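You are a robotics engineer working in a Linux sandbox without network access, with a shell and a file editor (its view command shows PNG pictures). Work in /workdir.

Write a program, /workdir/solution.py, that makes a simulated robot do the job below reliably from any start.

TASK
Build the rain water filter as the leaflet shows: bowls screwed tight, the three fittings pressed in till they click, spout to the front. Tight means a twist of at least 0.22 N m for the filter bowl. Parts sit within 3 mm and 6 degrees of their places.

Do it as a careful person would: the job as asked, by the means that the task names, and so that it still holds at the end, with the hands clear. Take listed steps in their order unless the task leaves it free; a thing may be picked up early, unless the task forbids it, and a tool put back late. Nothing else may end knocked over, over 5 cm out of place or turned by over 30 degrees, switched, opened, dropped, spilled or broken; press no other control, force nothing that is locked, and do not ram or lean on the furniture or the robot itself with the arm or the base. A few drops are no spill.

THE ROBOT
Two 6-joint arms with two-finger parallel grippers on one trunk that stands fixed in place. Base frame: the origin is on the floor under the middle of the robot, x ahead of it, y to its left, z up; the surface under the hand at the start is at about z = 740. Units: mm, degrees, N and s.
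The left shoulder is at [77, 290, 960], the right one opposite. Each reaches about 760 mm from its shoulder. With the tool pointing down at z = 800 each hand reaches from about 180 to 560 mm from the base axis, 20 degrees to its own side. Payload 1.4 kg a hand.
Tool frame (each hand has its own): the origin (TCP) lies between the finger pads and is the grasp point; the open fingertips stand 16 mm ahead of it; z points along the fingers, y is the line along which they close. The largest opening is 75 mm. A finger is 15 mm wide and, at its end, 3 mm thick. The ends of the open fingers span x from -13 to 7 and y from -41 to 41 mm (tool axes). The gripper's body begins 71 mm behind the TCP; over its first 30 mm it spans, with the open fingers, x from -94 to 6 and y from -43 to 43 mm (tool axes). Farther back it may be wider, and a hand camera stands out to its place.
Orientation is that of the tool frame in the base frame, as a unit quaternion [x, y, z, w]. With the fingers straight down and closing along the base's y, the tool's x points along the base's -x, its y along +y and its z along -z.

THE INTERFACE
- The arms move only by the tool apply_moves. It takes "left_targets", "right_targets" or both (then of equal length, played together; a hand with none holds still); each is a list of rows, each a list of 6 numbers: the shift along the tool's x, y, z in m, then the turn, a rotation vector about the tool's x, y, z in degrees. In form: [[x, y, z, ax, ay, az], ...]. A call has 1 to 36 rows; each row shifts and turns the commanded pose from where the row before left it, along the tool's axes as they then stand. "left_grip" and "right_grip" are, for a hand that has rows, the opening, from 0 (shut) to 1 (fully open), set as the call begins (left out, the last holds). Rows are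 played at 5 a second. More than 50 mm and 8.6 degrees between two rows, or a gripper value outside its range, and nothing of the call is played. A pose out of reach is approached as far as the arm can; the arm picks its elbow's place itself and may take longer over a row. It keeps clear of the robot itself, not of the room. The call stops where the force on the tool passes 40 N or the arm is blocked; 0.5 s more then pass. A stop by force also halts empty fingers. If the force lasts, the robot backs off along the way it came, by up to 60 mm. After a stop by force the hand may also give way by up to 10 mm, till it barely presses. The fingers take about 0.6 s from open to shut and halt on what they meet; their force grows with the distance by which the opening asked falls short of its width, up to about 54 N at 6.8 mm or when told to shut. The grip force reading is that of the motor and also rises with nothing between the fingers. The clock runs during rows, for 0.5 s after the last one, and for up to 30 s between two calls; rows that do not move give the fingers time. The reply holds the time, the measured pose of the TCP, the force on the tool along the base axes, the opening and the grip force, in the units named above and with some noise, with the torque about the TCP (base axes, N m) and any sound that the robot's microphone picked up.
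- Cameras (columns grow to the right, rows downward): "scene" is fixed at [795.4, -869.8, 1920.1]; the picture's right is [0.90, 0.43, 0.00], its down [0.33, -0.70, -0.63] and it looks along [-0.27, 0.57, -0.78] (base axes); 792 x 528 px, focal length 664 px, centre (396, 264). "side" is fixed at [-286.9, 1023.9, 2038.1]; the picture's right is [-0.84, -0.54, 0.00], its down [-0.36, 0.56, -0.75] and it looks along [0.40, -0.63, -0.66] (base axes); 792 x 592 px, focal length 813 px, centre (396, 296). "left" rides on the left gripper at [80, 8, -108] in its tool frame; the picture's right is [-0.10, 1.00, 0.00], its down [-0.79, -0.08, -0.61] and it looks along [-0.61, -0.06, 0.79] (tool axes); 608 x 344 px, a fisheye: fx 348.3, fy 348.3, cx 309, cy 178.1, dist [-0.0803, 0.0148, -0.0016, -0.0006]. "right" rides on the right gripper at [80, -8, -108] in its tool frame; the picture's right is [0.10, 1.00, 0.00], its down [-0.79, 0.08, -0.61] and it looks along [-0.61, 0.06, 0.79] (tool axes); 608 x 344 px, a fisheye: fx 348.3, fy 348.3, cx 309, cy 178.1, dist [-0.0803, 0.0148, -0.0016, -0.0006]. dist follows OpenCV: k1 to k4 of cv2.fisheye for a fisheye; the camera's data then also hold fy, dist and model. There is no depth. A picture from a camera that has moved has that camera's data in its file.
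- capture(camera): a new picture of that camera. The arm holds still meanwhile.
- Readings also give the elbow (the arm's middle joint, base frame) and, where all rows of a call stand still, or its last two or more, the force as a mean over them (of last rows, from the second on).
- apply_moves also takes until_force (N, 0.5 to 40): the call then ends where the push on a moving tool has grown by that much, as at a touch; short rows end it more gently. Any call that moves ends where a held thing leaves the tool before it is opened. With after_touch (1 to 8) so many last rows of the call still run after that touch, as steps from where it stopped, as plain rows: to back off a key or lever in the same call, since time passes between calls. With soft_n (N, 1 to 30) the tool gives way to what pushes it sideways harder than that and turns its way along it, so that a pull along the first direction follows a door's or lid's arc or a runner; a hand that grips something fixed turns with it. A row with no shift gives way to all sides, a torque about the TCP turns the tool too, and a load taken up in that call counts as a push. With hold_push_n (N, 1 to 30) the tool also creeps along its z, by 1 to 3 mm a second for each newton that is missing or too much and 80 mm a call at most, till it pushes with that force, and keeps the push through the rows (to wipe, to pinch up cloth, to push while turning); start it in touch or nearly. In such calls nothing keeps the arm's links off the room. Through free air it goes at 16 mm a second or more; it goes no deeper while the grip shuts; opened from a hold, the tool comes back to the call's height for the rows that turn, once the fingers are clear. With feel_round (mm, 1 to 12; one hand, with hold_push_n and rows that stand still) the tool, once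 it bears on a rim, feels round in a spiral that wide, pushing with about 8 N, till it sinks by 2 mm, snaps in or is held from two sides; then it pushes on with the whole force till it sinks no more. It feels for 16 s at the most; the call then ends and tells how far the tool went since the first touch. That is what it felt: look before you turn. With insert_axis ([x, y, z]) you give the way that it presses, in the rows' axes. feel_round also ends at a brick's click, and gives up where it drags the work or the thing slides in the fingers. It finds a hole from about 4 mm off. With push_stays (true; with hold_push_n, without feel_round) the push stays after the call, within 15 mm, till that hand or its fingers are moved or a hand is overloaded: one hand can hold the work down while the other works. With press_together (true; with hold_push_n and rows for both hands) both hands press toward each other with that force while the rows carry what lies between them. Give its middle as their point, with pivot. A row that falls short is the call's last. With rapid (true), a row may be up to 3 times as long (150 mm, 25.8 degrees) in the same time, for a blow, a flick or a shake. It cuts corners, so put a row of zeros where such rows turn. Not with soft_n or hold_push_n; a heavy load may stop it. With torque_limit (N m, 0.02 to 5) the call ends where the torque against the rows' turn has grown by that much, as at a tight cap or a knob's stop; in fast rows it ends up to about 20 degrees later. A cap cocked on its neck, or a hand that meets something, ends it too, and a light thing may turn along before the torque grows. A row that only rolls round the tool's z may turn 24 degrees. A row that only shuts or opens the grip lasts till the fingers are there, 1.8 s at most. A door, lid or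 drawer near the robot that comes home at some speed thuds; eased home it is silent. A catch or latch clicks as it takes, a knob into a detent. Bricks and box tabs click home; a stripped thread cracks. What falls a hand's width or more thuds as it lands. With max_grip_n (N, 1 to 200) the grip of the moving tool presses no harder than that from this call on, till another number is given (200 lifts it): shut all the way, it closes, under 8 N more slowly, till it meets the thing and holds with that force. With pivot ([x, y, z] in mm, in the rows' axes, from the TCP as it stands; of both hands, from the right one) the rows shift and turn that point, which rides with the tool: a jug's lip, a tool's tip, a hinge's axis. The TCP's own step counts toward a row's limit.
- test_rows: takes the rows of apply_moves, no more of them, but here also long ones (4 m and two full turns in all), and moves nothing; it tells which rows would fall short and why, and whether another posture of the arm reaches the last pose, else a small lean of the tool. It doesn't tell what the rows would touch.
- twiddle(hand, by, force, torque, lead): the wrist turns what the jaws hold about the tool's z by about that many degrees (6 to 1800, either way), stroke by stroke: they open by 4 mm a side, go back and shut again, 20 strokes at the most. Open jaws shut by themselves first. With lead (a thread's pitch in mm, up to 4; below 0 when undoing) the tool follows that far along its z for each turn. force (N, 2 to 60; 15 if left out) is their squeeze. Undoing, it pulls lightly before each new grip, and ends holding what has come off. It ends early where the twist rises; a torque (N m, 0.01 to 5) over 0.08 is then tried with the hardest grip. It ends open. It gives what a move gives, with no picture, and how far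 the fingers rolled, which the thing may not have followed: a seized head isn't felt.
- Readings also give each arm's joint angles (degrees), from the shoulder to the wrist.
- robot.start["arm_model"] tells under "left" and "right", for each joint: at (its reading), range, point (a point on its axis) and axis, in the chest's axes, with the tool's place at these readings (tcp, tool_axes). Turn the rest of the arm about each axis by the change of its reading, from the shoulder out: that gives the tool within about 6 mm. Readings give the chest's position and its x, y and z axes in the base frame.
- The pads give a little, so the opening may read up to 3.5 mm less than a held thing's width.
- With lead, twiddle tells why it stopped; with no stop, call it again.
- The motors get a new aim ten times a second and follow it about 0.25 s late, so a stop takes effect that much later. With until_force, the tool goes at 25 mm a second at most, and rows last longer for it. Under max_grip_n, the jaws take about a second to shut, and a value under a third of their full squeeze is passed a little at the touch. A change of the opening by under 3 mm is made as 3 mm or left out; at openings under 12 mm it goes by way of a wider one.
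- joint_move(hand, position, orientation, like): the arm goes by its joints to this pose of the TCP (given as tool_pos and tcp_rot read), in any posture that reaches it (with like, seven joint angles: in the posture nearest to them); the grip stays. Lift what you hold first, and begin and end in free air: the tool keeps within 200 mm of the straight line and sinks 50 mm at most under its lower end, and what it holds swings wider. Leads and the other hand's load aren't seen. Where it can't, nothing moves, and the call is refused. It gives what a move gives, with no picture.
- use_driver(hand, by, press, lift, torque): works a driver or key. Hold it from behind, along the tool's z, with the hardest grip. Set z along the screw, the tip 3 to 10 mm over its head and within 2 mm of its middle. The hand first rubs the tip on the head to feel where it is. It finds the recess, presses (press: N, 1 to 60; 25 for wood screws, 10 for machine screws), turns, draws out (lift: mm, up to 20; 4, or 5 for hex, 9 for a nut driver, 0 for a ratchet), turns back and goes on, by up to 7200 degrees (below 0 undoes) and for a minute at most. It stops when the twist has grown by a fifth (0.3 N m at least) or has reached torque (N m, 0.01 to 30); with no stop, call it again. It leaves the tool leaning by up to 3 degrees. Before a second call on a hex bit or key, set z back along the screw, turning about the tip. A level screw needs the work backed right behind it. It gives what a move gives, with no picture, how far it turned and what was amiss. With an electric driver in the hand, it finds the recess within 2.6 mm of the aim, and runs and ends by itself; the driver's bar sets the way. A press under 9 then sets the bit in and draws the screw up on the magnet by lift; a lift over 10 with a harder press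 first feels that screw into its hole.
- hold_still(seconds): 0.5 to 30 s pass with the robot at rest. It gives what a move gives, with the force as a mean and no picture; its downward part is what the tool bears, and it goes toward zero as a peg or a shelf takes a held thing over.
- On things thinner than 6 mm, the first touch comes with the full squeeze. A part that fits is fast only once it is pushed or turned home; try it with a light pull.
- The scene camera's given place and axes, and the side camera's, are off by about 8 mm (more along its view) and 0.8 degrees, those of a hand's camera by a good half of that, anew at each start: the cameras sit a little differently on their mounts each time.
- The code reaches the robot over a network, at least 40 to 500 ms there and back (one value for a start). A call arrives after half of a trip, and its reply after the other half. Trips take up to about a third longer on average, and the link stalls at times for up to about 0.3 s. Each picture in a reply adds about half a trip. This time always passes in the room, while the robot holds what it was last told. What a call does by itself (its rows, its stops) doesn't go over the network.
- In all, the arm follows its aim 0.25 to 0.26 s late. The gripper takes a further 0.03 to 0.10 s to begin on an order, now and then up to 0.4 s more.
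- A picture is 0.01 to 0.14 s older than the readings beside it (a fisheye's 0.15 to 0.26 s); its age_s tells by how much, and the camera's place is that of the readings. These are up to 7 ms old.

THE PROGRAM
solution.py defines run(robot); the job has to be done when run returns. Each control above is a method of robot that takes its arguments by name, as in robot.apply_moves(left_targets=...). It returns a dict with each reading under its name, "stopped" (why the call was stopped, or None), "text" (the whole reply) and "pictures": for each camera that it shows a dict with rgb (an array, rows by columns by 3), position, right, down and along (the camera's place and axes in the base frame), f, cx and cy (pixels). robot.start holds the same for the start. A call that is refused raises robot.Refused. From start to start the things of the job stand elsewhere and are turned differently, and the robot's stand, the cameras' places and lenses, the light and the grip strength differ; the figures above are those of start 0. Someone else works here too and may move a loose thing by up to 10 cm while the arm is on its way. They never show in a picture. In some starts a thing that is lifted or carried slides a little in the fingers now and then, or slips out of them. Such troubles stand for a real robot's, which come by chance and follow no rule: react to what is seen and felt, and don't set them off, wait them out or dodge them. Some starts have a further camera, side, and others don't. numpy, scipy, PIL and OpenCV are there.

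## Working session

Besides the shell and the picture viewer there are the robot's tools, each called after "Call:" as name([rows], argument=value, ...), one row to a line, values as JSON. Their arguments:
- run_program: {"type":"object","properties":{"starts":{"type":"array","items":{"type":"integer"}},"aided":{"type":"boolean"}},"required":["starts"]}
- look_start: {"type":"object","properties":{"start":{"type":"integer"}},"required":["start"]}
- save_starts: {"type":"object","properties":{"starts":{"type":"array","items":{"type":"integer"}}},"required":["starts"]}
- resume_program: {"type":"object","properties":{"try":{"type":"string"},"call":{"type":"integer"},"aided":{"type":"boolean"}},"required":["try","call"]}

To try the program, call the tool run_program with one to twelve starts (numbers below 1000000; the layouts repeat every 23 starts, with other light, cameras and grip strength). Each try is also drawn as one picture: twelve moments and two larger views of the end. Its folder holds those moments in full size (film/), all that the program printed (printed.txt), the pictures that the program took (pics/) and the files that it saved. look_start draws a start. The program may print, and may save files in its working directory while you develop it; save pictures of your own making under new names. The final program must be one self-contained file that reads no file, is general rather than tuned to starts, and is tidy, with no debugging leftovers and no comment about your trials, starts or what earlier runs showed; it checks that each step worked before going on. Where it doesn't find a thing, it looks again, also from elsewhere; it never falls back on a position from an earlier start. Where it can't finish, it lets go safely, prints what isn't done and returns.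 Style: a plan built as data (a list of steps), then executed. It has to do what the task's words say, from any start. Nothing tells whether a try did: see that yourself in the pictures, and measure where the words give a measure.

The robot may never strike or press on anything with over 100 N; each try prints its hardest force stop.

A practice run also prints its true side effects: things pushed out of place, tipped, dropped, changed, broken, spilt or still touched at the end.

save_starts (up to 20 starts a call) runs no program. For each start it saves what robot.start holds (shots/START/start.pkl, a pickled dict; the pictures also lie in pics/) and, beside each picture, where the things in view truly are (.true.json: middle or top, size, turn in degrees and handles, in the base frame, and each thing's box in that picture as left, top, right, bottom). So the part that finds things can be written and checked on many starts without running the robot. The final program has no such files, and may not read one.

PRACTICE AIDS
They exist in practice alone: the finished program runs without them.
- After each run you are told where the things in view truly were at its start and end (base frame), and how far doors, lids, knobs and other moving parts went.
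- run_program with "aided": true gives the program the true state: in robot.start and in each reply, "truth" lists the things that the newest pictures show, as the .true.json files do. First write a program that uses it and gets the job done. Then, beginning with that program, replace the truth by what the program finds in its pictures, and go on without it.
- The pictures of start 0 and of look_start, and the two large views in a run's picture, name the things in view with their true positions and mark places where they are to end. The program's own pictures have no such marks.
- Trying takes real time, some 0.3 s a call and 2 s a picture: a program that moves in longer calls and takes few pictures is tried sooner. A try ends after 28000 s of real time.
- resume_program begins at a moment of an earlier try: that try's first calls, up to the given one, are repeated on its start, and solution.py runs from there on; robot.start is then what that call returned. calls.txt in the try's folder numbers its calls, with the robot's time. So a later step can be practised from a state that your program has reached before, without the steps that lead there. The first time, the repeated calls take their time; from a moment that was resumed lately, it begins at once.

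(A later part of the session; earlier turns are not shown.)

```bash
cd /workdir; cat src/e_arm.py src/f_cell.py
```

```text
# ---------------------------------------------------------------- an arm

class Arm:
    """One arm, steered by its joints; they are soft and lag behind their aim by their friction."""
    STIFFNESS = np.array([80.0, 80, 80, 10, 10, 10])
    LAG = {1: np.array([0.45, 1.1, 0.65, 0.85, 0.6, 0.6]), -1: np.array([-0.45, -1.45, -1.05, -0.85, -0.6, -0.6])}
    RUN_UP = np.array([0.5, 0.8, 0.8, 1.2, 1.2, 1.2])

    def __init__(self, robot, hand):
        self.robot, self.hand, self.calibration = robot, hand, Calibration(hand)
        self.lag = {sign: lag.copy() for sign, lag in self.LAG.items()}
        self.way, self.trim = np.ones(6), np.zeros(6)
        self.tints, self.sounds, self.synced = [], '', True
        self.held, self.grasp, self.width = None, None, 0.0
        self.read(robot.start)
        self.expect(self.reading)

    def read(self, reply):
        q = np.delete(reply[self.hand + '_joint angles'], 2)
        J = np.radians(jacobian(self.hand, q)[:3])
        short = reply[self.hand + '_tool_pos'] - forward(self.hand, q)[:3, 3]
        self.reading = q + J.T @ np.linalg.solve(J @ J.T + np.eye(3), short)
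        self.opening = float(reply[self.hand + '_opening'])
        self.force = np.array(reply.get(self.hand + '_mean force', reply[self.hand + '_contact_force']), float)
        self.torque = np.array(reply[self.hand + '_torque'], float)
        self.sounds += ' '.join(line for line in reply.get('text', '').lower().splitlines() if line.startswith('heard'))

    @property
    def q(self):
        return self.reading + Calibration.PLAY * np.clip((self.aim - self.reading) / 0.3, -1, 1)

    @property
    def tool(self):
        return self.calibration.tool(self.q)

    def joints(self, T):
        return self.calibration.joints(T)

    def load(self):
        return [(self.held.pieces, self.tool @ self.grasp)] if self.held else []

    def lead(self):
        return np.where(self.way > 0, self.lag[1], self.lag[-1]) + self.trim

    def expect(self, aim):
        """Takes the robot to be aiming exactly at this posture."""
        self.aim, self.command = aim.copy(), forward(self.hand, aim)

    def rows(self, aims):
        """The rows for some aims, and the pose they command in the end; each makes up for the rounding of the last."""
        rows, command, fine = [], self.command, np.array([10, 10, 10, 100, 100, 100])
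        for pose in forward(self.hand, aims):
            row = np.round(untwist(inv(command) @ pose) * fine) / fine
            rows.append((row / (1000, 1000, 1000, 1, 1, 1)).tolist())
            command = command @ twist(row)
        return rows, command

    def play(self, aims, opening=None, **options):
        """Sends the joints through these aims, one a row."""
        steps, last = [], self.aim
        for aim in np.clip(aims, Q_LOW + 0.3, Q_HIGH - 0.3):
            aim[2] = max(aim[2], 17.0)
            span = untwist(inv(forward(self.hand, last)) @ forward(self.hand, aim))
            count = int(max(norm(span[:3]) / 42, norm(span[3:]) / 7.5)) + 1
            steps += [last + (aim - last) * (k + 1) / count for k in range(count)]
            last = aim
        if opening is not None:
            options[self.hand + '_grip'] = float(np.clip(opening / 75, 0, 1))
        for k in range(0, len(steps), 36):
            rows, command = self.rows(steps[k:k + 36])
            try:
                reply = self.robot.apply_moves(**{self.hand + '_targets': rows}, **options)
            except self.robot.Refused as refusal:
                raise Trouble(f'a move was refused: {refusal}') from refusal
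            self.read(reply)
            self.aim, self.command = steps[k:k + 36][-1], command
            if reply['stopped'] or 'out of reach' in reply['text']:
                self.expect(self.reading)
                self.synced = False
                raise Trouble(f"the {self.hand} arm was stopped: {reply['stopped'] or 'it fell short'}")

    def resync(self):
        """Makes the aim known again after a stop; the hand has to be in free air."""
        aim = np.clip(self.reading, Q_LOW + 2, Q_HIGH - 2)
        T = forward(self.hand, aim)
        try:
            self.read(self.robot.joint_move(hand=self.hand, position=T[:3, 3].tolist(), like=np.insert(aim, 2, 0).tolist(),
                                            orientation=Rotation.from_matrix(T[:3, :3]).as_quat().tolist()))
            self.expect(aim)
        except self.robot.Refused:
            pass
        self.synced = True

    def wait(self, rows=2, opening=None, **options):
        self.play([self.aim] * rows, opening, **options)

    def aims_for(self, postures, extra=0.0):
        """Aims that lead the postures by the friction of the joints as they move."""
        aims, last = [], self.q
        for q in postures:
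            moved = np.abs(q - last) > 0.12
            way = np.where(moved, np.sign(q - last), self.way)
            self.trim[way != self.way] = 0
            self.way, last = way, np.where(moved, q, last)
            aims.append(q + self.lead() + extra)
        return aims

    def follow(self, postures, opening=None, rest=2, **options):
        aims = self.aims_for(postures)
        self.play(aims + aims[-1:] * rest, opening, **options)

    def line(self, goal, step=8.0):
        """Postures along the straight line from where the tool is, slowing down at the end."""
        span = untwist(inv(self.tool) @ goal)
        count = int(max(norm(span[:3]), 4 * norm(span[3:])) / step) + 1
        shares = np.r_[np.arange(1, count), count - 0.55, count - 0.2, count] / count
        postures = self.joints(np.array([blend(self.tool, goal, s) for s in shares]))
        if leeway(postures).min() < 0:
            raise Trouble(f'a pose is out of reach of the {self.hand} arm')
        return postures

    def glide(self, goal, step=8.0, opening=None):
        self.follow(self.line(goal, step), opening)

    def withdraw(self, way, step=6.0, **options):
        """Shifts the tool, as far as the arm reaches."""
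        postures = self.joints(shift(np.linspace(0, way, int(norm(way) / step) + 2)[1:]) @ self.tool)
        within = np.minimum.accumulate(leeway(postures)) > min(-2, leeway(self.q) - 1)
        if within.any():
            self.follow(postures[within], **options)

    def miss(self, goal, point=(0, 0, 0)):
        """How far a point of the tool lies from where it would be at the goal."""
        return apply(self.tool, point) - apply(goal, point)

    def settle(self, goal, back, point=(0, 0, 0), tolerance=1.0, along=3.0, tries=6):
        """Runs up to the goal from back (a shift), again and again till the point is close across that way."""
        q, start = self.joints(goal), self.joints(shift(back) @ goal)
        if min(leeway(q), leeway(start)) < 0:
            raise Trouble(f'a pose is out of reach of the {self.hand} arm')
        way = np.where(q >= start, 1, -1)
        start = q - way * np.maximum(np.abs(q - start), self.RUN_UP)
        trim = np.zeros(6)
        for attempt in range(tries):
            self.follow([start], rest=1)
            for _ in range(2):
                stuck = (q - self.q) * way < 0.4 * self.RUN_UP
                if stuck.any():
                    self.play([self.aim + (start - self.q) * stuck] * 2)
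            self.way, self.trim = way, trim
            self.play([start + (q - start) * s + self.lead() for s in (0.3, 0.55, 0.75, 0.9, 1, 1, 1)])
            error = np.clip(q - self.q, -1, 1)
            for sign, lag in self.lag.items():
                lag[:] = np.clip(lag + 0.15 * (error + trim) * (way == sign), self.LAG[sign] - 0.6, self.LAG[sign] + 0.6)
            trim = 0.85 * trim + (0.65 if attempt == 0 else 0.4) * error
            self.trim = self.aim - q - np.where(way > 0, self.lag[1], self.lag[-1])
            miss = self.miss(goal, point)
            if max(norm(np.cross(miss, unit(back))) / tolerance, abs(miss @ unit(back)) / along) < 1 + 0.3 * attempt:
                break

    def bend_for(self, force, point, torque=(0, 0, 0)):
        """How much farther the joints have to aim for the tool to exert this force at a place, and this torque."""
        J = jacobian(self.hand, self.reading)
        moment = np.cross(point - self.tool[:3, 3], force) / 1000 + torque
        return np.degrees((J[:3].T @ force / 1000 + J[3:].T @ moment) / self.STIFFNESS)

    def push(self, force, point, q):
        """Pushes straight down at a point of the tool, which is held up near the posture q."""
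        bend = self.bend_for(-force * UP, apply(self.tool, point))
        way = np.where(np.abs(bend) > 0.4, np.sign(bend), self.way)
        self.trim[way != self.way], self.way = 0, way
        self.play([q + self.lead() + bend] * 3)

    def relax(self):
        self.trim = np.zeros(6)
        self.play([self.q + 0.5 * self.lead()] * 2)


# ---------------------------------------------------------------- the work place

@functools.cache
def gripper_balls(opening):
    """Balls that fill the gripper, its wrist and its camera: x, y, z and radius in the tool frame."""
    balls = []
    for z in (14.5, 10, 4, -3, -11, -20, -30, -41, -52):
        near, far, inner, outer = (np.interp(-z, -FINGER[:, 0], FINGER[:, k]) for k in (1, 2, 3, 5))
        r = (outer - inner) / 2
        balls += [(x, side * (opening / 2 + inner + r), z, r) for side in (1, -1)
                  for x in np.linspace(near - r, far + r, int((near - far) / max(5, 1.6 * r)) + 1)]
    wide = max(opening / 2 + 15, 43)
    balls += [(x, y, -70, 13) for x in (-80, -61, -42, -22, -3) for y in np.linspace(-wide, wide, 6)]
    balls += [(x, y, -90, 20) for x in (-73, -42, -10) for y in (-22, 22)]
    balls += [(-44, 0, z, r) for z, r in ((-118, 32), (-145, 34), (-175, 42))]
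    return np.array(balls + [(x, 0, -126, 9) for x in (0, 17, 34, 51)] + [(83, y, -121, 22) for y in (-8, 8)])


def firm_radii(balls):
    """The radii to count against what stands firm, which the fingertips may come closer to."""
    return balls[:, 3] - 5 * ramp(balls[:, 2], -12, 4) * (balls[:, 3] > 0)


def gaps(points, radii, obstacles, far):
    """The least gap, up to far, between each set of balls and the obstacles, given as (pieces, pose)."""
    count = points.shape[1]
    least, points = np.full(len(points), float(far)), points.reshape(-1, 3)
    reach = np.tile(radii, len(least)) + far
    low, high = points.T - reach, points.T + reach
    for pieces, T in obstacles:
        corners = apply(T, np.vstack([piece.points for piece in pieces]))
        near = np.nonzero(low[2] < corners[:, 2].max())[0]
        for axis in (1, 0):
            near = near[(low[axis, near] < corners[:, axis].max()) & (high[axis, near] > corners[:, axis].min())]
        local, rows, radius = apply(inv(T), points[near]), near // count, radii[near % count]
        for piece in pieces if len(near) else ():
            rough = norm(np.maximum(np.maximum(piece.points.min(0) - local, local - piece.points.max(0)), 0))
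            k = np.nonzero((rough - radius < least[rows]) | (rough == 0))[0]
            exact = (local[k] @ piece.normals.T + piece.offsets).max(1, initial=-np.inf)
            np.minimum.at(least, rows[k], np.where(exact > 0, np.maximum(exact, rough[k]), exact) - radius[k])
    return least


def limb_gaps(points, radii, a, b):
    """The least distance between each set of balls and the stretch from its a to its b."""
    offsets, span = points - a[:, None], (b - a)[:, None]
    share = np.clip(np.sum(offsets * span, -1) / np.sum(span ** 2, -1), 0, 1)
    return (norm(offsets - share[..., None] * span) - radii).min(1)


@dataclass(eq=False)
class Thing:
    """A thing on the table.

    Seat is its place along the manifold once it is there. It is lost while it has to be looked for, faint if it
    shows badly in pictures, threaded once it is being screwed on, and fast once it is tight or has clicked.
    """
    kind: Kind
    pose: np.ndarray
    seat: float = None
    lost: bool = False
    missed: int = 0
    faint: bool = False
    threaded: bool = False
    fast: bool = False

    def shows_in(self, fit):
        return fit.share > (0.2 if self.kind is BOWL else 0.3) * (0.6 if self.faint else 1)

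    @property
    def pieces(self):
        return self.kind.pieces

    @property
    def middle(self):
        return apply(self.pose, self.kind.middle)


class Cell:
    """The robot and what it knows of the things before it."""
    PLATFORM = [block('dark', (-70, 168), (-436, 436), (795, 856))]
    HAUNT = [prism('dark', 140, 0, 95, sides=12)]

    def __init__(self, robot):
        self.robot = robot
        self.arms = {hand: Arm(robot, hand) for hand in SIDE}
        self.manifold, self.things, self.unknown = None, [], []
        self.random = np.random.default_rng(0)

    def other(self, arm):
        return next(a for a in self.arms.values() if a is not arm)

    def standing(self, *but):
        held = [arm.held for arm in self.arms.values()]
        return [t for t in [self.manifold, *self.things] if t and not t.lost and t not in but and t not in held]

    def scenery(self, *but):
        return [(t.pieces, t.pose) for t in self.standing(*but)]

    # -- moving

    def clearance(self, arm, q, opening=None, but=(), extra=(), load=True, far=50):
        """The least gap, for each posture, between the arm with its load and anything else."""
        balls = gripper_balls(round(arm.opening if opening is None else opening))
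        if load and arm.held:
            balls = np.vstack([balls, np.pad(apply(arm.grasp, arm.held.kind.skin), ((0, 0), (0, 1)))])
        values = arm.calibration.values
        frames = [arm.calibration.foot(values) @ T for T in links(arm.hand, np.atleast_2d(q) + values[5:11])]
        base, shoulder, elbow, wrist = (T[:, :3, 3] for T in frames[:4])
        hand = apply(frames[6], balls[:, :3])
        own = [limb_gaps(hand, balls[:, 3] + 55, shoulder, elbow), limb_gaps(hand, balls[:, 3] + 68, base, base - 100 * UP)]
        fore = np.stack([wrist + (elbow - wrist) * s for s in (0, 0.25, 0.5)], 1)
        motor = apply(frames[3], [(48, 0, -74), (74, 0, -74)])
        points = np.concatenate([hand, fore, motor], 1)
        radii, lesser = (np.r_[r, 45, 45, 40, 40, 40] for r in (balls[:, 3], firm_radii(balls)))
        firm, loose = ([(t.pieces, t.pose) for t in self.standing(*but) if (t.kind in FIRM) == wanted] for wanted in (True, False))
        loose += [(self.HAUNT, shift(*t.middle[:2], TABLE)) for t in self.things if t.lost]
        loose += [*self.unknown, *extra, (self.PLATFORM, arm.calibration.foot(values))]
        table = (points[..., 2] - lesser).min(1) - TABLE
        return np.min([*own, table, gaps(points, lesser, firm, far), gaps(points, radii, loose, far)], 0)

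    def path(self, arm, corners, step):
        postures = []
        for a, b in zip(corners, corners[1:]):
            count = int(np.abs((b - a) * (9, 10, 7, 5, 4, 4)).max() / step) + 1
            postures += [a + (b - a) * (k + 1) / count for k in range(count)]
        return np.array(postures)

    def route(self, arm, goal, opening):
        """Corners of a way through free air to a posture."""
        start = arm.q
        ends = self.clearance(arm, [start, goal], opening)
        lifts = [np.array([0, -a, -b, 0, 0, 0]) for a, b in ((0, 0), (7, 0), (14, 0), (24, -4), (36, -10), (12, 14))]
        ways = sorted(((a, b) for a in lifts for b in lifts), key=lambda pair: np.abs(pair).sum())
        ways = [[start + a, goal + b] for a, b in ways]
        ways += [[start + a, (start + goal) / 2 + lifts[3] + self.random.normal(0, 15, 6), goal + b]
                 for a in lifts[1:] for b in lifts[1:]]
        best = (-np.inf, None)
        for middle in ways:
            corners = [start, *middle, goal]
            postures = self.path(arm, corners, 16)
            if leeway(postures).min() < min(1, leeway(start), leeway(goal)) - 0.01:
                continue
            tips = forward(arm.hand, np.vstack([start, postures, goal]))[:, :3, 3]
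            need = np.minimum(25, np.minimum(ends[0] - 2 + 0.2 * norm(tips[1:-1] - tips[0]),
                                             ends[1] - 2 + 0.2 * norm(tips[1:-1] - tips[-1])))
            spare = (self.clearance(arm, postures, opening) - need).min()
            if spare > best[0]:
                best = (spare, corners)
            if spare >= 0:
                break
        if best[0] < -12:
            raise Trouble(f'no free way for the {arm.hand} arm')
        return best[1]

    def travel(self, arm, goal, opening=None):
        """Takes the arm to a posture, after moving the other one out of the way."""
        if not np.allclose(goal, self.rest_posture(arm)):
            self.park(self.other(arm))
        if not arm.synced:
            arm.resync()
        if opening is not None and opening < arm.opening:
            arm.wait(1, opening)
        corners = self.route(arm, goal, opening)
        postures = self.path(arm, corners, 7.5)
        pace = np.where(self.clearance(arm, postures) > 45, 4, 2)
        chosen, k = [], 0
        while k < len(postures) - 1:
            chosen.append(postures[k])
            k += pace[k:k + 6].min()
        arm.follow(chosen + [goal], opening)

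    @staticmethod
    def rest_posture(arm):
        return np.array([-38.0, 0, 95, 75, 90, 0])

    def park(self, arm):
        if np.abs(arm.q - self.rest_posture(arm)).max() > 6:
            self.travel(arm, self.rest_posture(arm))

    # -- looking

    def look(self, arm):
        """Takes a picture with the hand's camera, and learns from the manifold in it."""
        picture = self.robot.capture(camera=arm.hand)['pictures'][arm.hand]
        calibration, q = arm.calibration, arm.q
        shot = Shot(picture, calibration.camera(q), arm.tints)
        if len(calibration.finger_sightings) < 3 and not arm.held:
            calibration.learn_mount(shot, arm.opening)
        shot.pose = calibration.camera(q)
        shot.hide(gripper_pieces(arm.opening), inv(calibration.mount()))
        others = self.scenery(self.manifold) + arm.load()
        deck = apply(self.manifold.pose, np.transpose(grid([-40, 40], np.linspace(-210, 210, 8), [DECK])))
        sighting = calibration.learn(shot, q, self.manifold, others) if shot.sees(deck).sum() >= 4 else None
        shot.arm, shot.q, shot.sighting = arm, q, sighting
        shot.pose = calibration.camera(q, sighting)
        shot.bias = calibration.camera(q) @ inv(shot.pose)
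        return shot

    def viewpoint(self, arm, target, azimuth, depression, distance, roll=0.0):
        """A free posture from which the camera sees the target past the fingers, as nearly as can be from there."""
        a, d, r = grid(np.arange(-60, 61, 15), np.arange(-30, 31, 10), np.array([1, 1.15, 1.3, 1.55, 1.9]))
        cost = np.abs(a) / 30 + np.abs(d) / 15 + (r - 1) * 5
        sight = shift(target) @ rz(azimuth + a) @ ry(np.clip(depression + d, 12, 88) + 90) @ rz(90.0 + roll)
        cameras = sight @ shift(0, 0, -distance * r) @ rx(-13.0)
        postures = arm.joints(cameras @ inv(arm.calibration.mount()))
        order = [k for k in np.argsort(cost) if leeway(postures[k]) > 4]
        for k in order[:120]:
            if self.in_sight(cameras[k], target) and self.clearance(arm, postures[k])[0] > 22:
                return postures[k]
        return None

    def in_sight(self, camera, target):
        eye = camera[:3, 3]
        reach = norm(target - eye) - 45
        for pieces, T in self.scenery():
            local, ray = apply(inv(T), eye), unit(target - eye) @ T[:3, :3]
            if any(piece.hit(local, ray[None])[0] < reach for piece in pieces):
                return False
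        return True

    def bearing(self, arm, point):
        return heading(point - (60, 300 * SIDE[arm.hand], 0))

    def calibrate(self, arm):
        """Looks at the manifold from several sides; returns the pictures."""
        s, shots = SIDE[arm.hand], []
        for y, azimuth, depression, distance, roll in ((30, -10, 50, 400, 0), (130, -35, 55, 300, 10), (150, 15, 35, 300, -12),
                                                       (-20, -50, 28, 300, -8), (0, 5, 42, 260, 14), (-110, -30, 35, 330, 0)):
            target = apply(self.manifold.pose, (0, y * s, DECK))
            posture = self.viewpoint(arm, target, azimuth * s, depression, distance, roll)
            if posture is not None:
                self.travel(arm, posture)
                shots.append(self.look(arm))
        if len(arm.calibration.sightings) < 3:
            raise Trouble(f'the {arm.hand} camera does not make out the manifold')
        return shots

    def table_points(self):
        x, y, _ = self.manifold.pose[:3, 3]
        points = np.transpose(grid(np.arange(x - 260, x + 240, 30), np.arange(y - 570, y + 600, 30), [TABLE + 15]))
        behind = (points[:, 0] > x + 130) & (np.abs(points[:, 1] - y + 55) < 190)
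        return points[~behind & (norm(np.abs(points[:, :2]) - (60, 300)) < 690)]

    def sweep(self, arm, points, wanted, model):
        """Yields pictures till each point on the arm's side has been seen as often as wanted says."""
        s = SIDE[arm.hand]
        radius, swing, height, tilt, roll = grid([200, 280, 360, 440], np.arange(-60, 61, 12), [930, 1010], [0, 18, 36], [-35, 0, 35])
        spots = np.c_[60 + radius * np.cos(np.radians(swing)), 300 * s + radius * np.sin(np.radians(swing)), height]
        postures = arm.joints(tool_pose(spots, swing + roll, tilt))
        postures = postures[leeway(postures) > 5]
        postures = postures[self.clearance(arm, postures) > 25]
        seen = apply(inv(arm.calibration.tool(postures) @ arm.calibration.mount()), points)
        pixels = model.lens.project(seen)
        blind = cv2.dilate(model.blind, np.ones((25, 25), np.uint8))
        covers = model.lens.inside(pixels, 22) & (pick(blind, pixels) == 0) & (norm(seen) < 520)
        for _ in range(7):
            gain = covers @ (np.maximum(wanted, 0) ** 2 * (points[:, 1] * s > -60))
            best = np.argmax(gain / (1 + np.abs(postures - arm.q).max(1) / 300))
            if gain[best] < 12:
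                return
            self.travel(arm, postures[best])
            wanted -= covers[best]
            covers[np.abs(postures - postures[best]).max(1) < 20] = False
            yield self.look(arm)
```

```bash
cd /workdir; cat src/g_plan.py src/c_things.py; cat dev/x_log.py dev/x_base.py dev/brief.sh
```

```text
# ---------------------------------------------------------------- choosing grasps

SPINS = np.arange(0.0, 360, 15)
TILTS = np.arange(-180.0, 180, 7.5)
HOVER = 60.0


@functools.cache
def grasps_of(kind):
    """Tool poses in a thing's frame, by grip and tilt and then by spin about its axis, and their drawbacks."""
    tools = np.array([tool_pose((0, 0, height), SPINS, tilt) @ shift(np.negative(pinch))
                      for height, pinch, _ in kind.grips for tilt in TILTS])
    drawbacks = np.repeat([grip[2] for grip in kind.grips], len(TILTS))[:, None] + 0 * SPINS
    if kind is GAUGE:
        drawbacks += 3 * ramp(angle_between(apply(tools, nominal_mount('left')[:3, 3]) - kind.middle, UP), 32, 22)
    arms = [piece for piece in kind.pieces if kind is SPOUT and piece.colour == 'chrome']
    for pieces, opening, least in [(kind.pieces, kind.width + 6, 1)] + [([piece], kind.width - 2, 3) for piece in arms]:
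        balls = gripper_balls(opening)
        points, radii = apply(tools.reshape(-1, 4, 4), balls[:, :3]), balls[:, 3] + 3 * (balls[:, 2] < -55)
        drawbacks[gaps(points, radii, [(pieces, np.eye(4))], 5).reshape(drawbacks.shape) < least] = np.inf
    return tools, drawbacks


@dataclass(eq=False)
class Station:
    """Where a thing is taken from or put.

    It is clear of everything at lift above the pose, and goes into a hole over the last entry of that. Care weighs
    a tilted hand. Parts that are yet to be mounted do not stand in the way of the station where it is at present.
    """
    pose: np.ndarray
    lift: float = 40.0
    entry: float = 0.0
    cost: float = 0.0
    care: float = 0.3
    present: bool = False


@dataclass
class Hold:
    """How a hand gets at a thing: the tool's pose in the thing's frame, the way out, and the opening on it."""
    arm: Arm
    station: Station
    tool: np.ndarray
    way: np.ndarray
    opening: float


def gap_cost(gap):
    return np.where(gap > -2, 10 / np.clip(gap, 1, 20) - 0.5 + 4 * np.maximum(1 - gap, 0), np.inf)


class Planner:
    """Finds the easiest way of getting a thing to a station, with a change of grasp or of hand where that helps."""
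    LEG = 4.0

    def __init__(self, cell, thing, to_come=(), part=None):
        self.cell, self.thing, self.kind, self.to_come = cell, thing, part or thing.kind, list(to_come)
        self.arms = list(cell.arms.values())
        self.tools, self.drawbacks = grasps_of(self.kind)
        self.openings = (min(self.kind.width + 22, 75), self.kind.width + 12)

    def level_costs(self, station, tools):
        """What can be told of grasps from the table alone."""
        T, balls = station.pose @ tools, gripper_balls(self.openings[-1])
        gap = (T[..., 2, :3] @ balls[:, :3].T + T[..., 2, 3:] - firm_radii(balls)).min(-1) - TABLE
        tilt, roll = angle_between(T[..., :3, 2], -UP), 90 - angle_between(T[..., :3, 1], UP)
        return np.where(gap > 2, station.care * (tilt / 45) ** 2 + (roll / 20) ** 2, np.inf), gap_cost(gap)

    def reach_costs(self, arm, station, tools):
        T = station.pose @ tools
        room = np.minimum(leeway(arm.joints(T)), leeway(arm.joints(shift(0, 0, max(station.lift, HOVER)) @ T)))
        return np.where(room > 2.5, 4 / np.maximum(room, 1), np.inf)

    def gap_costs(self, arm, station, tools):
        """The cost of the gaps round each grasp, with the best way out and opening for it."""
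        T = station.pose @ tools

        def least(way, distances, opening, k, itself=()):
            extra = [*itself, *([] if station.present else self.to_come)]
            q = arm.joints(shift(way[k] * distances[:, None, None]) @ T[k]).reshape(-1, 6)
            gap = self.cell.clearance(arm, np.nan_to_num(q), opening, [self.thing], extra, load=False, far=20)
            return np.where(leeway(q) > 1, gap, -99).reshape(len(distances), -1).min(0)

        up = np.tile(UP, (len(T), 1))
        loaded = least(up, np.linspace(0, station.lift, 4), self.kind.width, slice(None))
        best, ways, openings = np.full(len(T), -99.0), up.copy(), np.zeros(len(T))
        for way in (up, -T[:, :3, 2]):
            for opening in self.openings:
                k = np.nonzero((best < np.minimum(loaded, 6)) & (loaded > -2))[0]
                if len(k):
                    gap = least(way, np.array([0, 12, 25, 40, HOVER]), opening, k, [(self.kind.pieces, station.pose)])
                    k, gap = k[gap > best[k] + 0.5], gap[gap > best[k] + 0.5]
                    best[k], ways[k], openings[k] = gap, way[k], opening
        return gap_cost(np.minimum(best, loaded)), ways, openings

    def costs(self, station, exact=True, arms=None, tools=None):
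        """The cost of each grasp at a station, by arm; if not exact, as though nothing stood near."""
        drawbacks = self.drawbacks / 2 if tools is None else 0
        tools = self.tools if tools is None else tools
        level, table = self.level_costs(station, tools)
        out = []
        for arm in arms or self.arms:
            cost = drawbacks + level
            k = np.isfinite(cost)
            cost[k] += self.reach_costs(arm, station, tools[k])
            k = np.isfinite(cost)
            if k.any():
                cost[k] += self.gap_costs(arm, station, tools[k])[0] if exact else table[k]
            out.append(cost)
        return np.array(out)

    def hold(self, arm, station, tool):
        _, ways, openings = self.gap_costs(arm, station, tool[None])
        return Hold(arm, station, tool, ways[0], openings[0])

    def makeshifts(self, arm):
        """Places to put down a thing that lies so in the hand that none of its safe rests can be reached."""
        turns = [tool_pose((0, 0, 0), 0.0, tilt) @ arm.grasp for tilt in np.arange(-45, 70, 7.5)]
        leans = np.array([angle_between(turned[:3, 2], UP) for turned, _ in self.kind.waysides])
        rests = [(turned, np.abs(angle_between(turned[:3, 2], UP) - leans).min() / 4) for turned in turns]
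        stations = self.waysides(sorted(rests, key=lambda rest: rest[1])[:5])
        return stations + [Station(shift(0, 0, 7) @ s.pose, cost=s.cost + 4) for s in stations]

    def waysides(self, rests=None):
        """Free spots of the table where the thing can be put down, in its safe rests."""
        x, y, _ = self.cell.manifold.pose[:3, 3]
        spots = np.transpose(grid(np.arange(max(x - 215, 290), x + 130, 20), np.arange(y - 480, y + 490, 20), [TABLE + 15]))
        room = gaps(spots[:, None], np.array([self.kind.radius]), self.cell.scenery(self.thing) + self.cell.unknown, 55)
        worth = room - 0.05 * np.abs(norm(np.abs(spots[:, :2]) - (60, 300)) - 400)
        stations = []
        while len(stations) < 400 and (room > 12).any():
            k = np.argmax(np.where(room > 12, worth, -np.inf))
            for turned, cost in rests or self.kind.waysides:
                for yaw in [0] if turned[2, 2] > 0.999 and self.kind.round else range(0, 360, 30):
                    stations.append(Station(shift(*spots[k, :2], 0) @ rz(yaw) @ self.kind.resting(turned), cost=cost + 15 / room[k]))
            room = np.where(norm(spots - spots[k]) < 95, 0, room)
        return stations

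    def cheapest(self, costs):
        """Costs by arm and grasp; for a round thing, all spins of a grasp are the same grasp."""
        return costs.min(-1, keepdims=True) if self.kind.round else costs

    def chain(self, first, goals, tables, direct):
        """The cheapest stations that lead to one of the goals, and the whole cost for each first grasp."""
        stations = list(tables)
        cost = np.array([self.cheapest(tables[s]) for s in stations])
        flat, extra = cost.reshape(len(cost), -1), np.array([s.cost for s in stations])
        is_goal = np.array([s in goals for s in stations])
        rest = np.where(is_goal, extra, np.inf)
        for _ in range(3):
            rest = np.where(is_goal, extra, (flat + (flat + rest[:, None]).min(0)).min(1) + self.LEG + extra)
        through = flat + rest[:, None]
        opening = np.where(is_goal[:, None] & (not direct), np.inf, through)
        whole = first + opening.min(0).reshape(cost.shape[1:]) + self.LEG
        path = [opening[:, self.cheapest(whole).argmin()].argmin()]
        while not is_goal[path[-1]] and len(path) < 5:
            path.append(through[:, (flat[path[-1]] + through.min(0)).argmin()].argmin())
        return [stations[k] for k in path], whole

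    def lift(self):
        """How far the thing has to rise from where it is."""
        x, y, z = apply(inv(self.cell.manifold.pose), self.thing.pose[:3, 3])
        return max(SEATS[self.kind].clear - z, 40) if abs(x) < 42 and abs(y) < 215 and z > DECK - 5 else 40

    def first_leg(self, goals, direct=True):
        """The cost of the whole way, the hold to take the thing by, and the station to take it to."""
        start = Station(self.thing.pose, lift=self.lift(), present=True)
        first = self.costs(start)
        tables, exact = {}, set()
        for more in (lambda: goals, self.waysides) if np.isfinite(first.min()) else ():
            tables.update({s: self.costs(s, False) for s in more()})
            for _ in range(40):
                path, whole = self.chain(first, goals, tables, direct)
                if exact.issuperset(path) or np.isinf(whole.min()):
                    break
                tables.update({s: self.costs(s) for s in path if s not in exact})
                exact.update(path)
            if whole.min() < 2 * self.LEG + 3:
                break
        if np.isinf(first.min()) or np.isinf(whole.min()):
            return np.inf, None, None
        arm, *grasp = np.unravel_index(whole.argmin(), whole.shape)
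        return whole.min(), self.hold(self.arms[arm], start, self.tools[tuple(grasp)]), path[0]

    def landing(self, arm, stations):
        """The best hold at one of the stations for the thing as it lies in the hand, if there is any."""
        tools = rz(np.arange(0, 360, 7.5) if self.kind.round else np.zeros(1)) @ inv(arm.grasp)
        options = [(self.costs(s, False, [arm], tools).min() + s.cost, s) for s in stations]
        best = (np.inf, None, None)
        for least, station in sorted(options, key=lambda option: option[0]):
            if least < best[0]:
                costs = self.costs(station, True, [arm], tools)[0] + station.cost
                best = min(best, (costs.min(), station, tools[costs.argmin()]), key=lambda option: option[0])
        return self.hold(arm, *best[1:]) if best[1] else None

    def turnable(self, pose):
        """The turns away from a pose in the seat that can be undone there, stroke by stroke."""
        fine = functools.cache(lambda turn: self.costs(Station(pose @ rz(turn), lift=0, care=2)) < 9)
        turns = []
        for step in (15.0, -15.0):
            turns += itertools.takewhile(lambda turn: (fine(turn - step) & fine(turn)).any(), step * np.arange(1, 10))
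        return turns

    def turning_hold(self, pose, angle):
        """A hold for working on the thing in its seat, and how much of a turn by the angle it allows."""
        angle = np.clip(angle, -120, 120)
        turns = np.r_[0, angle - np.sign(angle) * np.arange(0, max(abs(angle) - 3, 1), 15)[::-1]]
        stations = [Station(pose @ rz(a), lift=0, care=2) for a in turns]
        costs = np.maximum.accumulate([self.costs(s) for s in stations])[1:]
        costs += 3 * (len(costs) / np.arange(1, len(turns)) - 1)[:, None, None, None]
        if np.isinf(costs.min()):
            return None, 0.0
        k, arm, *grasp = np.unravel_index(costs.argmin(), costs.shape)
        holds = [self.hold(self.arms[arm], s, self.tools[tuple(grasp)]) for s in stations[:k + 2]]
        holds[0].opening = min(hold.opening for hold in holds)
        return holds[0], turns[k + 1]


# ---------------------------------------------------------------- the things

DECK = 32.8
PORT_TOP = 45.9
NECK_TOP = DECK + 14
NECKS = (85.0, -10.0, -105.0)
PORTS = {'hose tail': 197.0, 'gauge': 150.0, 'spout': -178.0}
LABEL_OFFSET, LABEL_HEIGHT = 27.5, 18.1


def manifold_pieces():
    body = Piece('blue', [[x * (42 - a), y * (215 - b), z] for x in (1, -1) for y in (1, -1) for a, b, z in
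                          ((0, 3, 2), (3, 0, 2), (0, 3, DECK - 3), (3, 0, DECK - 3), (3, 3, DECK))])
    pieces = [body, block('plate', (-52, 52), (-218, 218), (0, 2))]
    for y in PORTS.values():
        pieces += [prism('grey', 10.9, DECK - 1, PORT_TOP, at=(0, y)),
                   prism('hole', 4.9, PORT_TOP, PORT_TOP + 0.05, at=(0, y), sides=16)]
    for y, colour in zip(NECKS, ('white', 'black', 'orange')):
        pieces += [prism('blue', 23, DECK - 1, NECK_TOP, at=(0, y)),
                   block(colour, (-42.05, -42), y + LABEL_OFFSET + np.array([-6.45, 6.45]), (9.7, 26.6))]
    return pieces


@dataclass(eq=False)
class Kind:
    """A sort of thing. Its origin is the middle of its foot, and z is its axis.

    A rest is a way of standing or lying: a turn, a height over the table, and the heights over that of the level
    slices that show it best. A grip is a height on the axis, the point of the tool that goes there, and its drawback.
    A wayside is a turn in which it may be put down on the table for a new grasp, and its drawback.
    """
    name: str
    pieces: list
    rests: list = ()
    round: bool = True
    width: float = 0.0
    grips: list = ()
    waysides: list = ((np.eye(4), 0),)

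    def __post_init__(self):
        points = np.vstack([np.linspace(p.points[a], p.points[b], int(math.dist(p.points[a], p.points[b]) / 8) + 2)
                            for p in self.pieces for a, b in p.edges[:, :2]])
        self.skin = points[np.unique(np.round(points / 7), axis=0, return_index=True)[1]]
        self.corners = np.vstack([p.points for p in self.pieces])
        self.middle = (points.min(0) + points.max(0)) / 2
        self.radius = norm(points - self.middle).max()

    def resting(self, turned, on=0.0):
        """The pose for this turn, with the middle over the origin and the lowest point at a height over the table."""
        middle = apply(turned, self.middle)
        return shift(-middle[0], -middle[1], TABLE + on - apply(turned, self.corners)[:, 2].min()) @ turned

    def tidy(self, pose):
        """The pose with its axis as in a rest, if it is close to one; a round thing is spun to a level y axis."""
        axis, middle = pose[:3, 2], apply(pose, self.middle)
        off = min((angle_between(turned[:3, 2], UP) - angle_between(axis, UP) for turned, _, _ in self.rests), key=abs)
        if abs(off) < 5 and (self.round or abs(axis[2]) < 0.5):
            pose = shift(middle) @ twist(np.r_[0, 0, 0, off * unit(np.cross(UP, axis))]) @ shift(-middle) @ pose
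        return frame(pose[:3, 3], pose[:3, 2], pose[:3, 0] if abs(pose[2, 2]) > 0.999 else UP) if self.round else pose


UPRIGHT, LYING, UPSIDE_DOWN = np.eye(4), ry(90.0), ry(180.0)
HOLES = (-63.3, 0.0, 63.3)
HOLDER_TOP, STEM = 22.0, 12.0


def cartridge(name, colour):
    return Kind(name, [prism(colour, 17.6, 0, 82), prism('bore', 5.5, 82, 82.05, sides=12)],
                [(UPRIGHT, 0, (75,)), (UPRIGHT, 0, (28,)), (LYING, 0, (18,))], width=36, grips=[(66, (-3, 0, 2), 0), (60, (0, 0, 7), 0.5)],
                waysides=[(UPRIGHT, 0), (LYING, 3)])


MANIFOLD = Kind('manifold', manifold_pieces(), round=False)
LEAFLET = Kind('leaflet', [Piece('white', [[x + d, y, z] for x, z in ((-96.5, 0), (54, 267)) for y in (-210, 210) for d in (0, 12)])],
               [(UPRIGHT, 0, (12, 40))], round=False)
SEAL_REST = Kind('seal rest', [block('wood', (-35, 35), (-135, 135), (0, 8))] +
                 [block('wood', (x - 3, x + 3), (-125, 125), (8, 16)) for x in (-12, 12)], [(UPRIGHT, 0, (6,))], round=False)
HOLDER = Kind('fittings holder', [block('wood', (-25, 25), (-95, 95), (0, HOLDER_TOP))] +
              [prism('hole', 5.2, HOLDER_TOP, HOLDER_TOP + 0.05, at=(0, y), sides=12) for y in HOLES],
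              [(UPRIGHT, 0, (18,))], round=False)
SEAL = Kind('seal', hoop('red', 26.6, 2.8), [(UPRIGHT, 16, (3,)), (UPRIGHT, 0, (3,))],
            width=5.5, grips=[(2.8, (-0.5, y, 12), 0) for y in (26.4, -26.4)])
CARTRIDGES = {'white': cartridge('pleated cartridge', 'white'), 'black': cartridge('carbon cartridge', 'black'),
              'orange': cartridge('resin cartridge', 'orange')}
BOWL = Kind('bowl', [prism('blue', 29.6, 1.5, 11.5), prism('glass', 27.9, 0, 80.5), prism('glass', 27.9, 80.5, 85.5, top=21),
                     prism('blue', 16.1, 85.5, 98.6)], [(UPRIGHT, 0, (6, 70, 93)), (ry(91.0), 0, (34, 55))],
            width=56, grips=[(68, (-4, 0, 0), 0), (56, (-3, 0, 2), 0.4), (72, (0, 0, 7), 0.8), (56, (0, 0, 10), 1.6)],
            waysides=[(UPRIGHT, 0), (ry(91.0), 3)])
HOSE_TAIL = Kind('hose tail', [prism('brass', 4.6, 0.4, STEM), prism('brass', 9.7, STEM, 25.6), prism('brass', 5.9, 25.6, 47.3, top=5.2)],
                 [(LYING, 0, (12,)), (UPRIGHT, 0, (24, 40))], width=20,
                 grips=[(21.5, (0, 0, 9), 0), (21.5, (0, 0, 11), 0.4)], waysides=[(LYING, 0)])
BARB = Kind("hose tail's barb", HOSE_TAIL.pieces, width=12, grips=[(35, (0, 0, 9), 0), (37, (0, 0, 9), 0.3)])
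GAUGE = Kind('gauge', [prism('brass', 4.7, 0.4, STEM), prism('brass', 7.3, STEM, 25.5), prism('steel', 18, 25.5, 40),
                       prism('white', 16.8, 40, 40.05)],
             [(UPRIGHT, 0, (40,)), (UPSIDE_DOWN, 0, (18, 34)), (ry(155.0), 0, (28, 40)), (LYING, 0, (18,)), (ry(61.5), 0, (8,))],
             width=36, grips=[(33, (-1, 0, 6), 0), (31, (0, 0, 10), 0.6)], waysides=[(ry(61.5), 0), (LYING, 1)])
SPOUT = Kind('spout', [prism('white', 4.7, 0, STEM), prism('white', 10.5, STEM, 50), bar('chrome', 4.2, (10, 0, 44), (41.7, 0, 44)),
                       bar('chrome', 4.2, (40.7, 0, 44.7), (46.2, 0, 37.5)), bar('chrome', 4.2, (46, 0, 38.5), (46.7, 0, 26.5))],
             [(UPRIGHT, HOLDER_TOP - STEM, (45,)), (UPRIGHT, 0, (40,)), (rx(90.0) @ rz(-8.0), 0, (9,)), (rx(-90.0) @ rz(8.0), 0, (9,))],
             round=False, width=21, grips=[(34, (-1, 0, 5), 0), (26, (0, 0, 9), 0.3), (23, (0, 0, 11), 0.6), (17, (0, 0, 11), 1.2)],
             waysides=[(rx(90.0) @ rz(-8.0), 0), (rx(-90.0) @ rz(8.0), 0)])
FIRM = (MANIFOLD, SEAL_REST, HOLDER)


# Each row is a section of a finger: z, its two ends in x, then how far it stands out inside and outside at these ends.
FINGER = np.array([[16, 6.7, -5.4, 0.06, 0.03, 2.85, 2.5], [-9.6, 6.4, -26.1, 0.08, 0.37, 7.4, 4],
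                   [-48, 8, -63.4, 2.2, 3.6, 21.35, 10], [-60, 9.7, -92, 4, 2.1, 23.35, 20]])


def finger_sections(opening):
    """The corners of both fingers, by finger, section and corner."""
    return np.array([[[[x, side * (opening / 2 + y), z] for x, y in ((near, a), (far, b), (far, d), (near, c))]
                      for z, near, far, a, b, c, d in FINGER] for side in (1, -1)])


def gripper_pieces(opening):
    fingers = [Piece('dark', f[k:k + 2].reshape(-1, 3)) for f in finger_sections(opening) for k in range(3)]
    half = max(opening / 2 + 27, 52)
    return fingers + [block('dark', (-93, 11), (-half, half), (-75, -57))]


@dataclass
class Seat:
    """Heights of a part's foot on the manifold: clear of all, at the rim of its hole, let go, loose, and home."""
    clear: float
    rim: float
    release: float
    loose: float
    home: float


SEATS = {SEAL: Seat(NECK_TOP + 35, NECK_TOP, NECK_TOP, DECK, DECK),
         BOWL: Seat(DECK + 102, NECK_TOP, NECK_TOP, NECK_TOP, NECK_TOP - 9.3),
         **dict.fromkeys(CARTRIDGES.values(), Seat(NECK_TOP + 30, NECK_TOP, DECK, DECK, DECK)),
         **dict.fromkeys((HOSE_TAIL, GAUGE, SPOUT), Seat(PORT_TOP + 25, PORT_TOP, PORT_TOP - 9, PORT_TOP - 9, PORT_TOP - STEM))}
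import base64,zlib,traceback
NAMES={'seal':'rubber seal','bowl':'filter bowl','gauge':'pressure gauge','spout':'outlet spout'}
ALL={k.name:k for k,_ in INVENTORY}
class Spy:
    def __init__(s,r):
        s.r=r;s.n=0;s.said=set();s.t=r.start.get('time',0);s.truth=r.start.get('truth');s.pics=0;s.start=r.start;s.Refused=r.Refused
    def __getattr__(s,name):
        f=getattr(s.r,name)
        def call(**k):
            s.n+=1;rep=f(**k);s.t=rep.get('time',s.t)
            if name=='capture':s.truth=rep.get('truth');s.pics+=1
            if rep.get('stopped'):log('STOP',rep['stopped'])
            for l in rep.get('text','').splitlines():
                if l.lower().startswith('heard'):log(l)
                elif name!='capture' and not rep.get('stopped') and not l.startswith(('left_','right_','time','chest','truth')) and l[:25] not in s.said and 'joints allow' not in l:log('TEXT',l[:300]);s.said.add(l[:25])
            return rep
        return call
SPY=None;CELL_=None
def log(*a):print('%4d %4.0f'%(SPY.n,SPY.t),*a)
def r1(v):return str(np.round(v,1).tolist()).replace(' ','')
def to_true():
    M=CELL_.manifold.pose;return shift(490+50*round((M[0,3]-490)/50),10+50*round((M[1,3]-10)/50),740)@inv(M)
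def versus(kind,pose):
    P=to_true()@pose;c=apply(P,kind.middle);T=[t for t in SPY.truth or [] if t['name']==NAMES.get(kind.name,kind.name)]
    me='at%s tilt%d'%(str(np.round(c).astype(int).tolist()).replace(' ',''),round(angle_between(P[:3,2],UP)))+('' if kind.round else ' yaw%d'%wrap(heading(P[:3,0])+90))
    if not T:return me
    t=min(T,key=lambda t:norm(c-t['centre']));return me+' | true-est%s tilt%d'%(r1(t['centre']-c),t['tilt'])+('' if kind.round else ' yaw%d'%t['yaw'])
FITS=[]
_fit=fit_thing
def fit_thing(*a,**k):
    f=_fit(*a,**k);FITS.append(f);SW[0]=a[0] is SPOUT and a[1][2,2]>.9;del FITS[:-14];return f
def sh(n=1):
    r=' '.join('%d/%d'%(f.agreeing,f.expected) for f in (FITS if n>1 else [max(FITS[-(5 if SW[0] else 1):],key=lambda f:f.share)] if FITS else [])[-n:]);return r
SW=[0]
def wrapm(cls,name,before=None,after=None):
    old=getattr(cls,name)
    def new(self,*a,**k):
        if before:before(self,*a,**k)
        r=old(self,*a,**k)
        if after:after(self,r,*a,**k)
        return r
    setattr(cls,name,new)
def hd(h):
    T=h.station.pose@h.tool
    return '%s q%s tilt%d roll%d o%d%s'%(h.arm.hand[0],str(np.round(h.arm.joints(T)).astype(int).tolist()).replace(' ',''),angle_between(T[:3,2],-UP),90-angle_between(T[:3,1],UP),h.opening,'' if h.way[2]>.999 else ' back')
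def save_state(b):
    c=b.cell
    st=dict(M=c.manifold.pose,things=[(t.kind.name,t.pose,t.seat,t.lost,t.missed,t.faint,t.threaded,t.fast) for t in c.things],labels={y:k.name for y,k in b.labels.items()},
      arms={h:dict({k:getattr(a,k) for k in('lag','way','trim','tints','synced','aim','command','reading','opening')},cal=(a.calibration.values,a.calibration.spread,a.calibration.sightings,a.calibration.finger_sightings)) for h,a in c.arms.items()})
    pickle.dump(st,open('state_%d.pkl'%SPY.n,'wb'))
def step_in(name):
    def f(b,kind,y):
        log('==',name,kind.name,y,'cpu%d'%time.process_time());save_state(b)
    return f
for _n in('clear','place','screw','press'):wrapm(Builder,_n,step_in(_n))
wrapm(Builder,'take',lambda b,t,h:log(' take',t.kind.name,hd(h)))
wrapm(Builder,'grip',lambda b,k,h,g,*a:log('  aim',versus(k,g@inv(h.tool)),sh()),lambda b,r,k,h,g,*a:log('  gripped %.1f miss'%h.arm.opening,r1(h.arm.miss(g)),hd(h) if h.station.lift==0 else ''))
wrapm(Builder,'check_hand',lambda b,a:setattr(b,'g0',a.grasp),lambda b,s,a:log('  inhand',r1(untwist(a.grasp@shift(a.held.kind.middle)@inv(b.g0@shift(a.held.kind.middle)))[[4]]),r1(apply(a.grasp,a.held.kind.middle)-apply(b.g0,a.held.kind.middle)),sh(2),'o%.1f'%a.opening,versus(a.held.kind,s.pose@inv(a.calibration.mount())@a.grasp),'bias',r1(apply(s.bias,a.tool[:3,3])-a.tool[:3,3]) if s.sighting else None))
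_settle=Arm.settle
def settle(a,goal,back,point=(0,0,0),*x,**k):
    M=[];a.miss=lambda g,p=(0,0,0):(M.append(Arm.miss(a,g,p)),M[-1])[1]
    try:_settle(a,goal,back,point,*x,**k)
    finally:del a.miss
    if norm(M[-1])>2.5:log('   settle',r1(M),'F',r1(a.force))
Arm.settle=settle
wrapm(Planner,'makeshifts',lambda p,a:log(' MAKESHIFT'))
def played(a,r,aims,*x,**k):
    d=a.aim-a.reading
    if VERB or (np.abs(d).max()>5 and norm(a.force)<9):log('   OFF',a.hand[0],'aim',r1(a.aim),'d',r1(d),'F',r1(a.force),len(aims))
VERB=False
wrapm(Arm,'play',None,played)
def skipping(name):
    old=getattr(Builder,name)
    setattr(Builder,name,lambda b,k,y:None if STATE and b.seated(k,y) and (b.seated(k,y).fast or k not in(BOWL,HOSE_TAIL,GAUGE,SPOUT)) else old(b,k,y))
def lower_in(b,a,st,g):
    log('  lower',hd(b.way_out[a]),'to',r1((to_true()@st.pose)[:3,3]));b.cell.goal=(g,a.grasp[:3,3])
wrapm(Builder,'lower',lower_in,lambda b,r,a,st,g:log('   down',r1(a.miss(g,a.grasp[:3,3])),'F',r1(a.force)))
def pushed(a,r,f,p,q):
    log('   push',f,r1(apply(inv(CELL_.manifold.pose)@a.tool,p)),'F',r1(a.force))
wrapm(Arm,'push',None,pushed)
wrapm(Builder,'confirm',None,lambda b,r,a,t,*x:log('  confirm',versus(t.kind,t.pose),sh()))
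def swung(b,r,a,g,s,e,f=0):
    if r>.3:log('   swing %.0f torque %.2f'%(e,r),r1(a.miss(g(e))))
    b.swings=getattr(b,'swings',[])+[(e-s,r)]
wrapm(Builder,'swing',None,swung)
def screwed(b,r,k,y):log('  turned',sum(d for d,_ in b.swings if d<0),'free torque',r1(np.percentile([t*100 for d,t in b.swings if d<-10],[10,50,90])))
wrapm(Builder,'screw',lambda b,k,y:setattr(b,'swings',[]),screwed)
class Abort(Exception):pass
def recovering(b):
    log(' recover');b.troubles=getattr(b,'troubles',0)+1
    if b.troubles>MAXT:raise Abort()
MAXT=5
wrapm(Builder,'recover',recovering)
wrapm(Builder,'astray',None,lambda b,r,t:t.kind.round or log('  astray %.1f'%r,versus(t.kind,t.pose),sh()))
wrapm(Watcher,'seek',lambda w,t:log(' SEEK',t.kind.name,versus(t.kind,t.pose),sh()),lambda w,r,t:log('  found',versus(t.kind,t.pose),sh()))
def surveyed(w,labels):
    log('survey',[k.name[:4] for k in labels.values()],'pics',SPY.pics,'sightings',[len(a.calibration.sightings) for a in w.cell.arms.values()]);SPY.truth=[t for T in SEEN[::-1] for t in T]
    print('   ',[(t.kind.name[:5],versus(t.kind,t.pose).split('true-est')[-1].split(' ')[0]) for t in w.cell.things]);BUILDER.labels=labels
SEEN=[]
wrapm(Watcher,'survey',None,surveyed)
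def looked(c,s,a):
    SEEN.append(SPY.truth or [])
    pickle.dump(dict(pose=s.pose,mount=a.calibration.mount(),opening=a.opening,hand=a.hand,M=c.manifold.pose,truth=SPY.truth,held=a.held and (a.held.kind.name,a.grasp),things=[(t.kind.name,t.pose) for t in c.standing(c.manifold)]),open('look_%d.pkl'%SPY.n,'wb'))
wrapm(Cell,'look',None,looked)
STATE=globals().get('STATE')
for _n in('clear','place','screw','press'):skipping(_n)
def built(b,r,robot):
    global CELL_,BUILDER
    CELL_,BUILDER=b.cell,b
    if STATE:
        st=pickle.loads(zlib.decompress(base64.b64decode(STATE)));c=b.cell;c.manifold=Thing(MANIFOLD,st['M']);c.things=[Thing(ALL[n],*x) for n,*x in st['things']]
        for h,d in st['arms'].items():
            a=c.arms[h];k=a.calibration;k.values,k.spread,k.sightings,k.finger_sightings=d.pop('cal');a.__dict__.update(d)
        for t in c.things:
            if t.kind is BOWL and t.seat is not None and len(st['things'][0])<6 and np.allclose(t.pose,b.seat_pose(t.seat,SEATS[BOWL].home)):t.fast=True
        b.labels={y:ALL[n] for y,n in st['labels'].items()};b.watcher.survey=lambda:b.labels
wrapm(Builder,'__init__',None,built)
_run=run
def run(robot):
    global SPY
    SPY=Spy(robot)
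    if STATE:
        SPY.start=robot.hold_still(seconds=.5);SPY.n=CALL+1
    try:_run(SPY)
    except Exception:print(traceback.format_exc())
    log('END pics',SPY.pics,'cpu%d'%time.process_time())

import pickle, time
_out = open('out.txt', 'w')
_print = print
def print(*a): _print(*a, file=_out, flush=True)
np.set_printoptions(precision=2, suppress=True, linewidth=190)
#!/bin/bash
# brief.sh RUNPREFIX
for d in $(ls -d /workdir/runs/$1_* | sort -t t -k3 -n); do echo "--- $(basename $d)"; grep -E "Trouble|TEXT|OFF|SEEK|STOP|found|END|Not done|MAKESHIFT|Error|Abort|settle|heard: [^s]" $d/out.txt | grep -v "^Trouble: the .* arm was stopped" | sed 's/; the commanded pose is now the measured one//' | cut -c1-170 | head -${2:-24}; done
```

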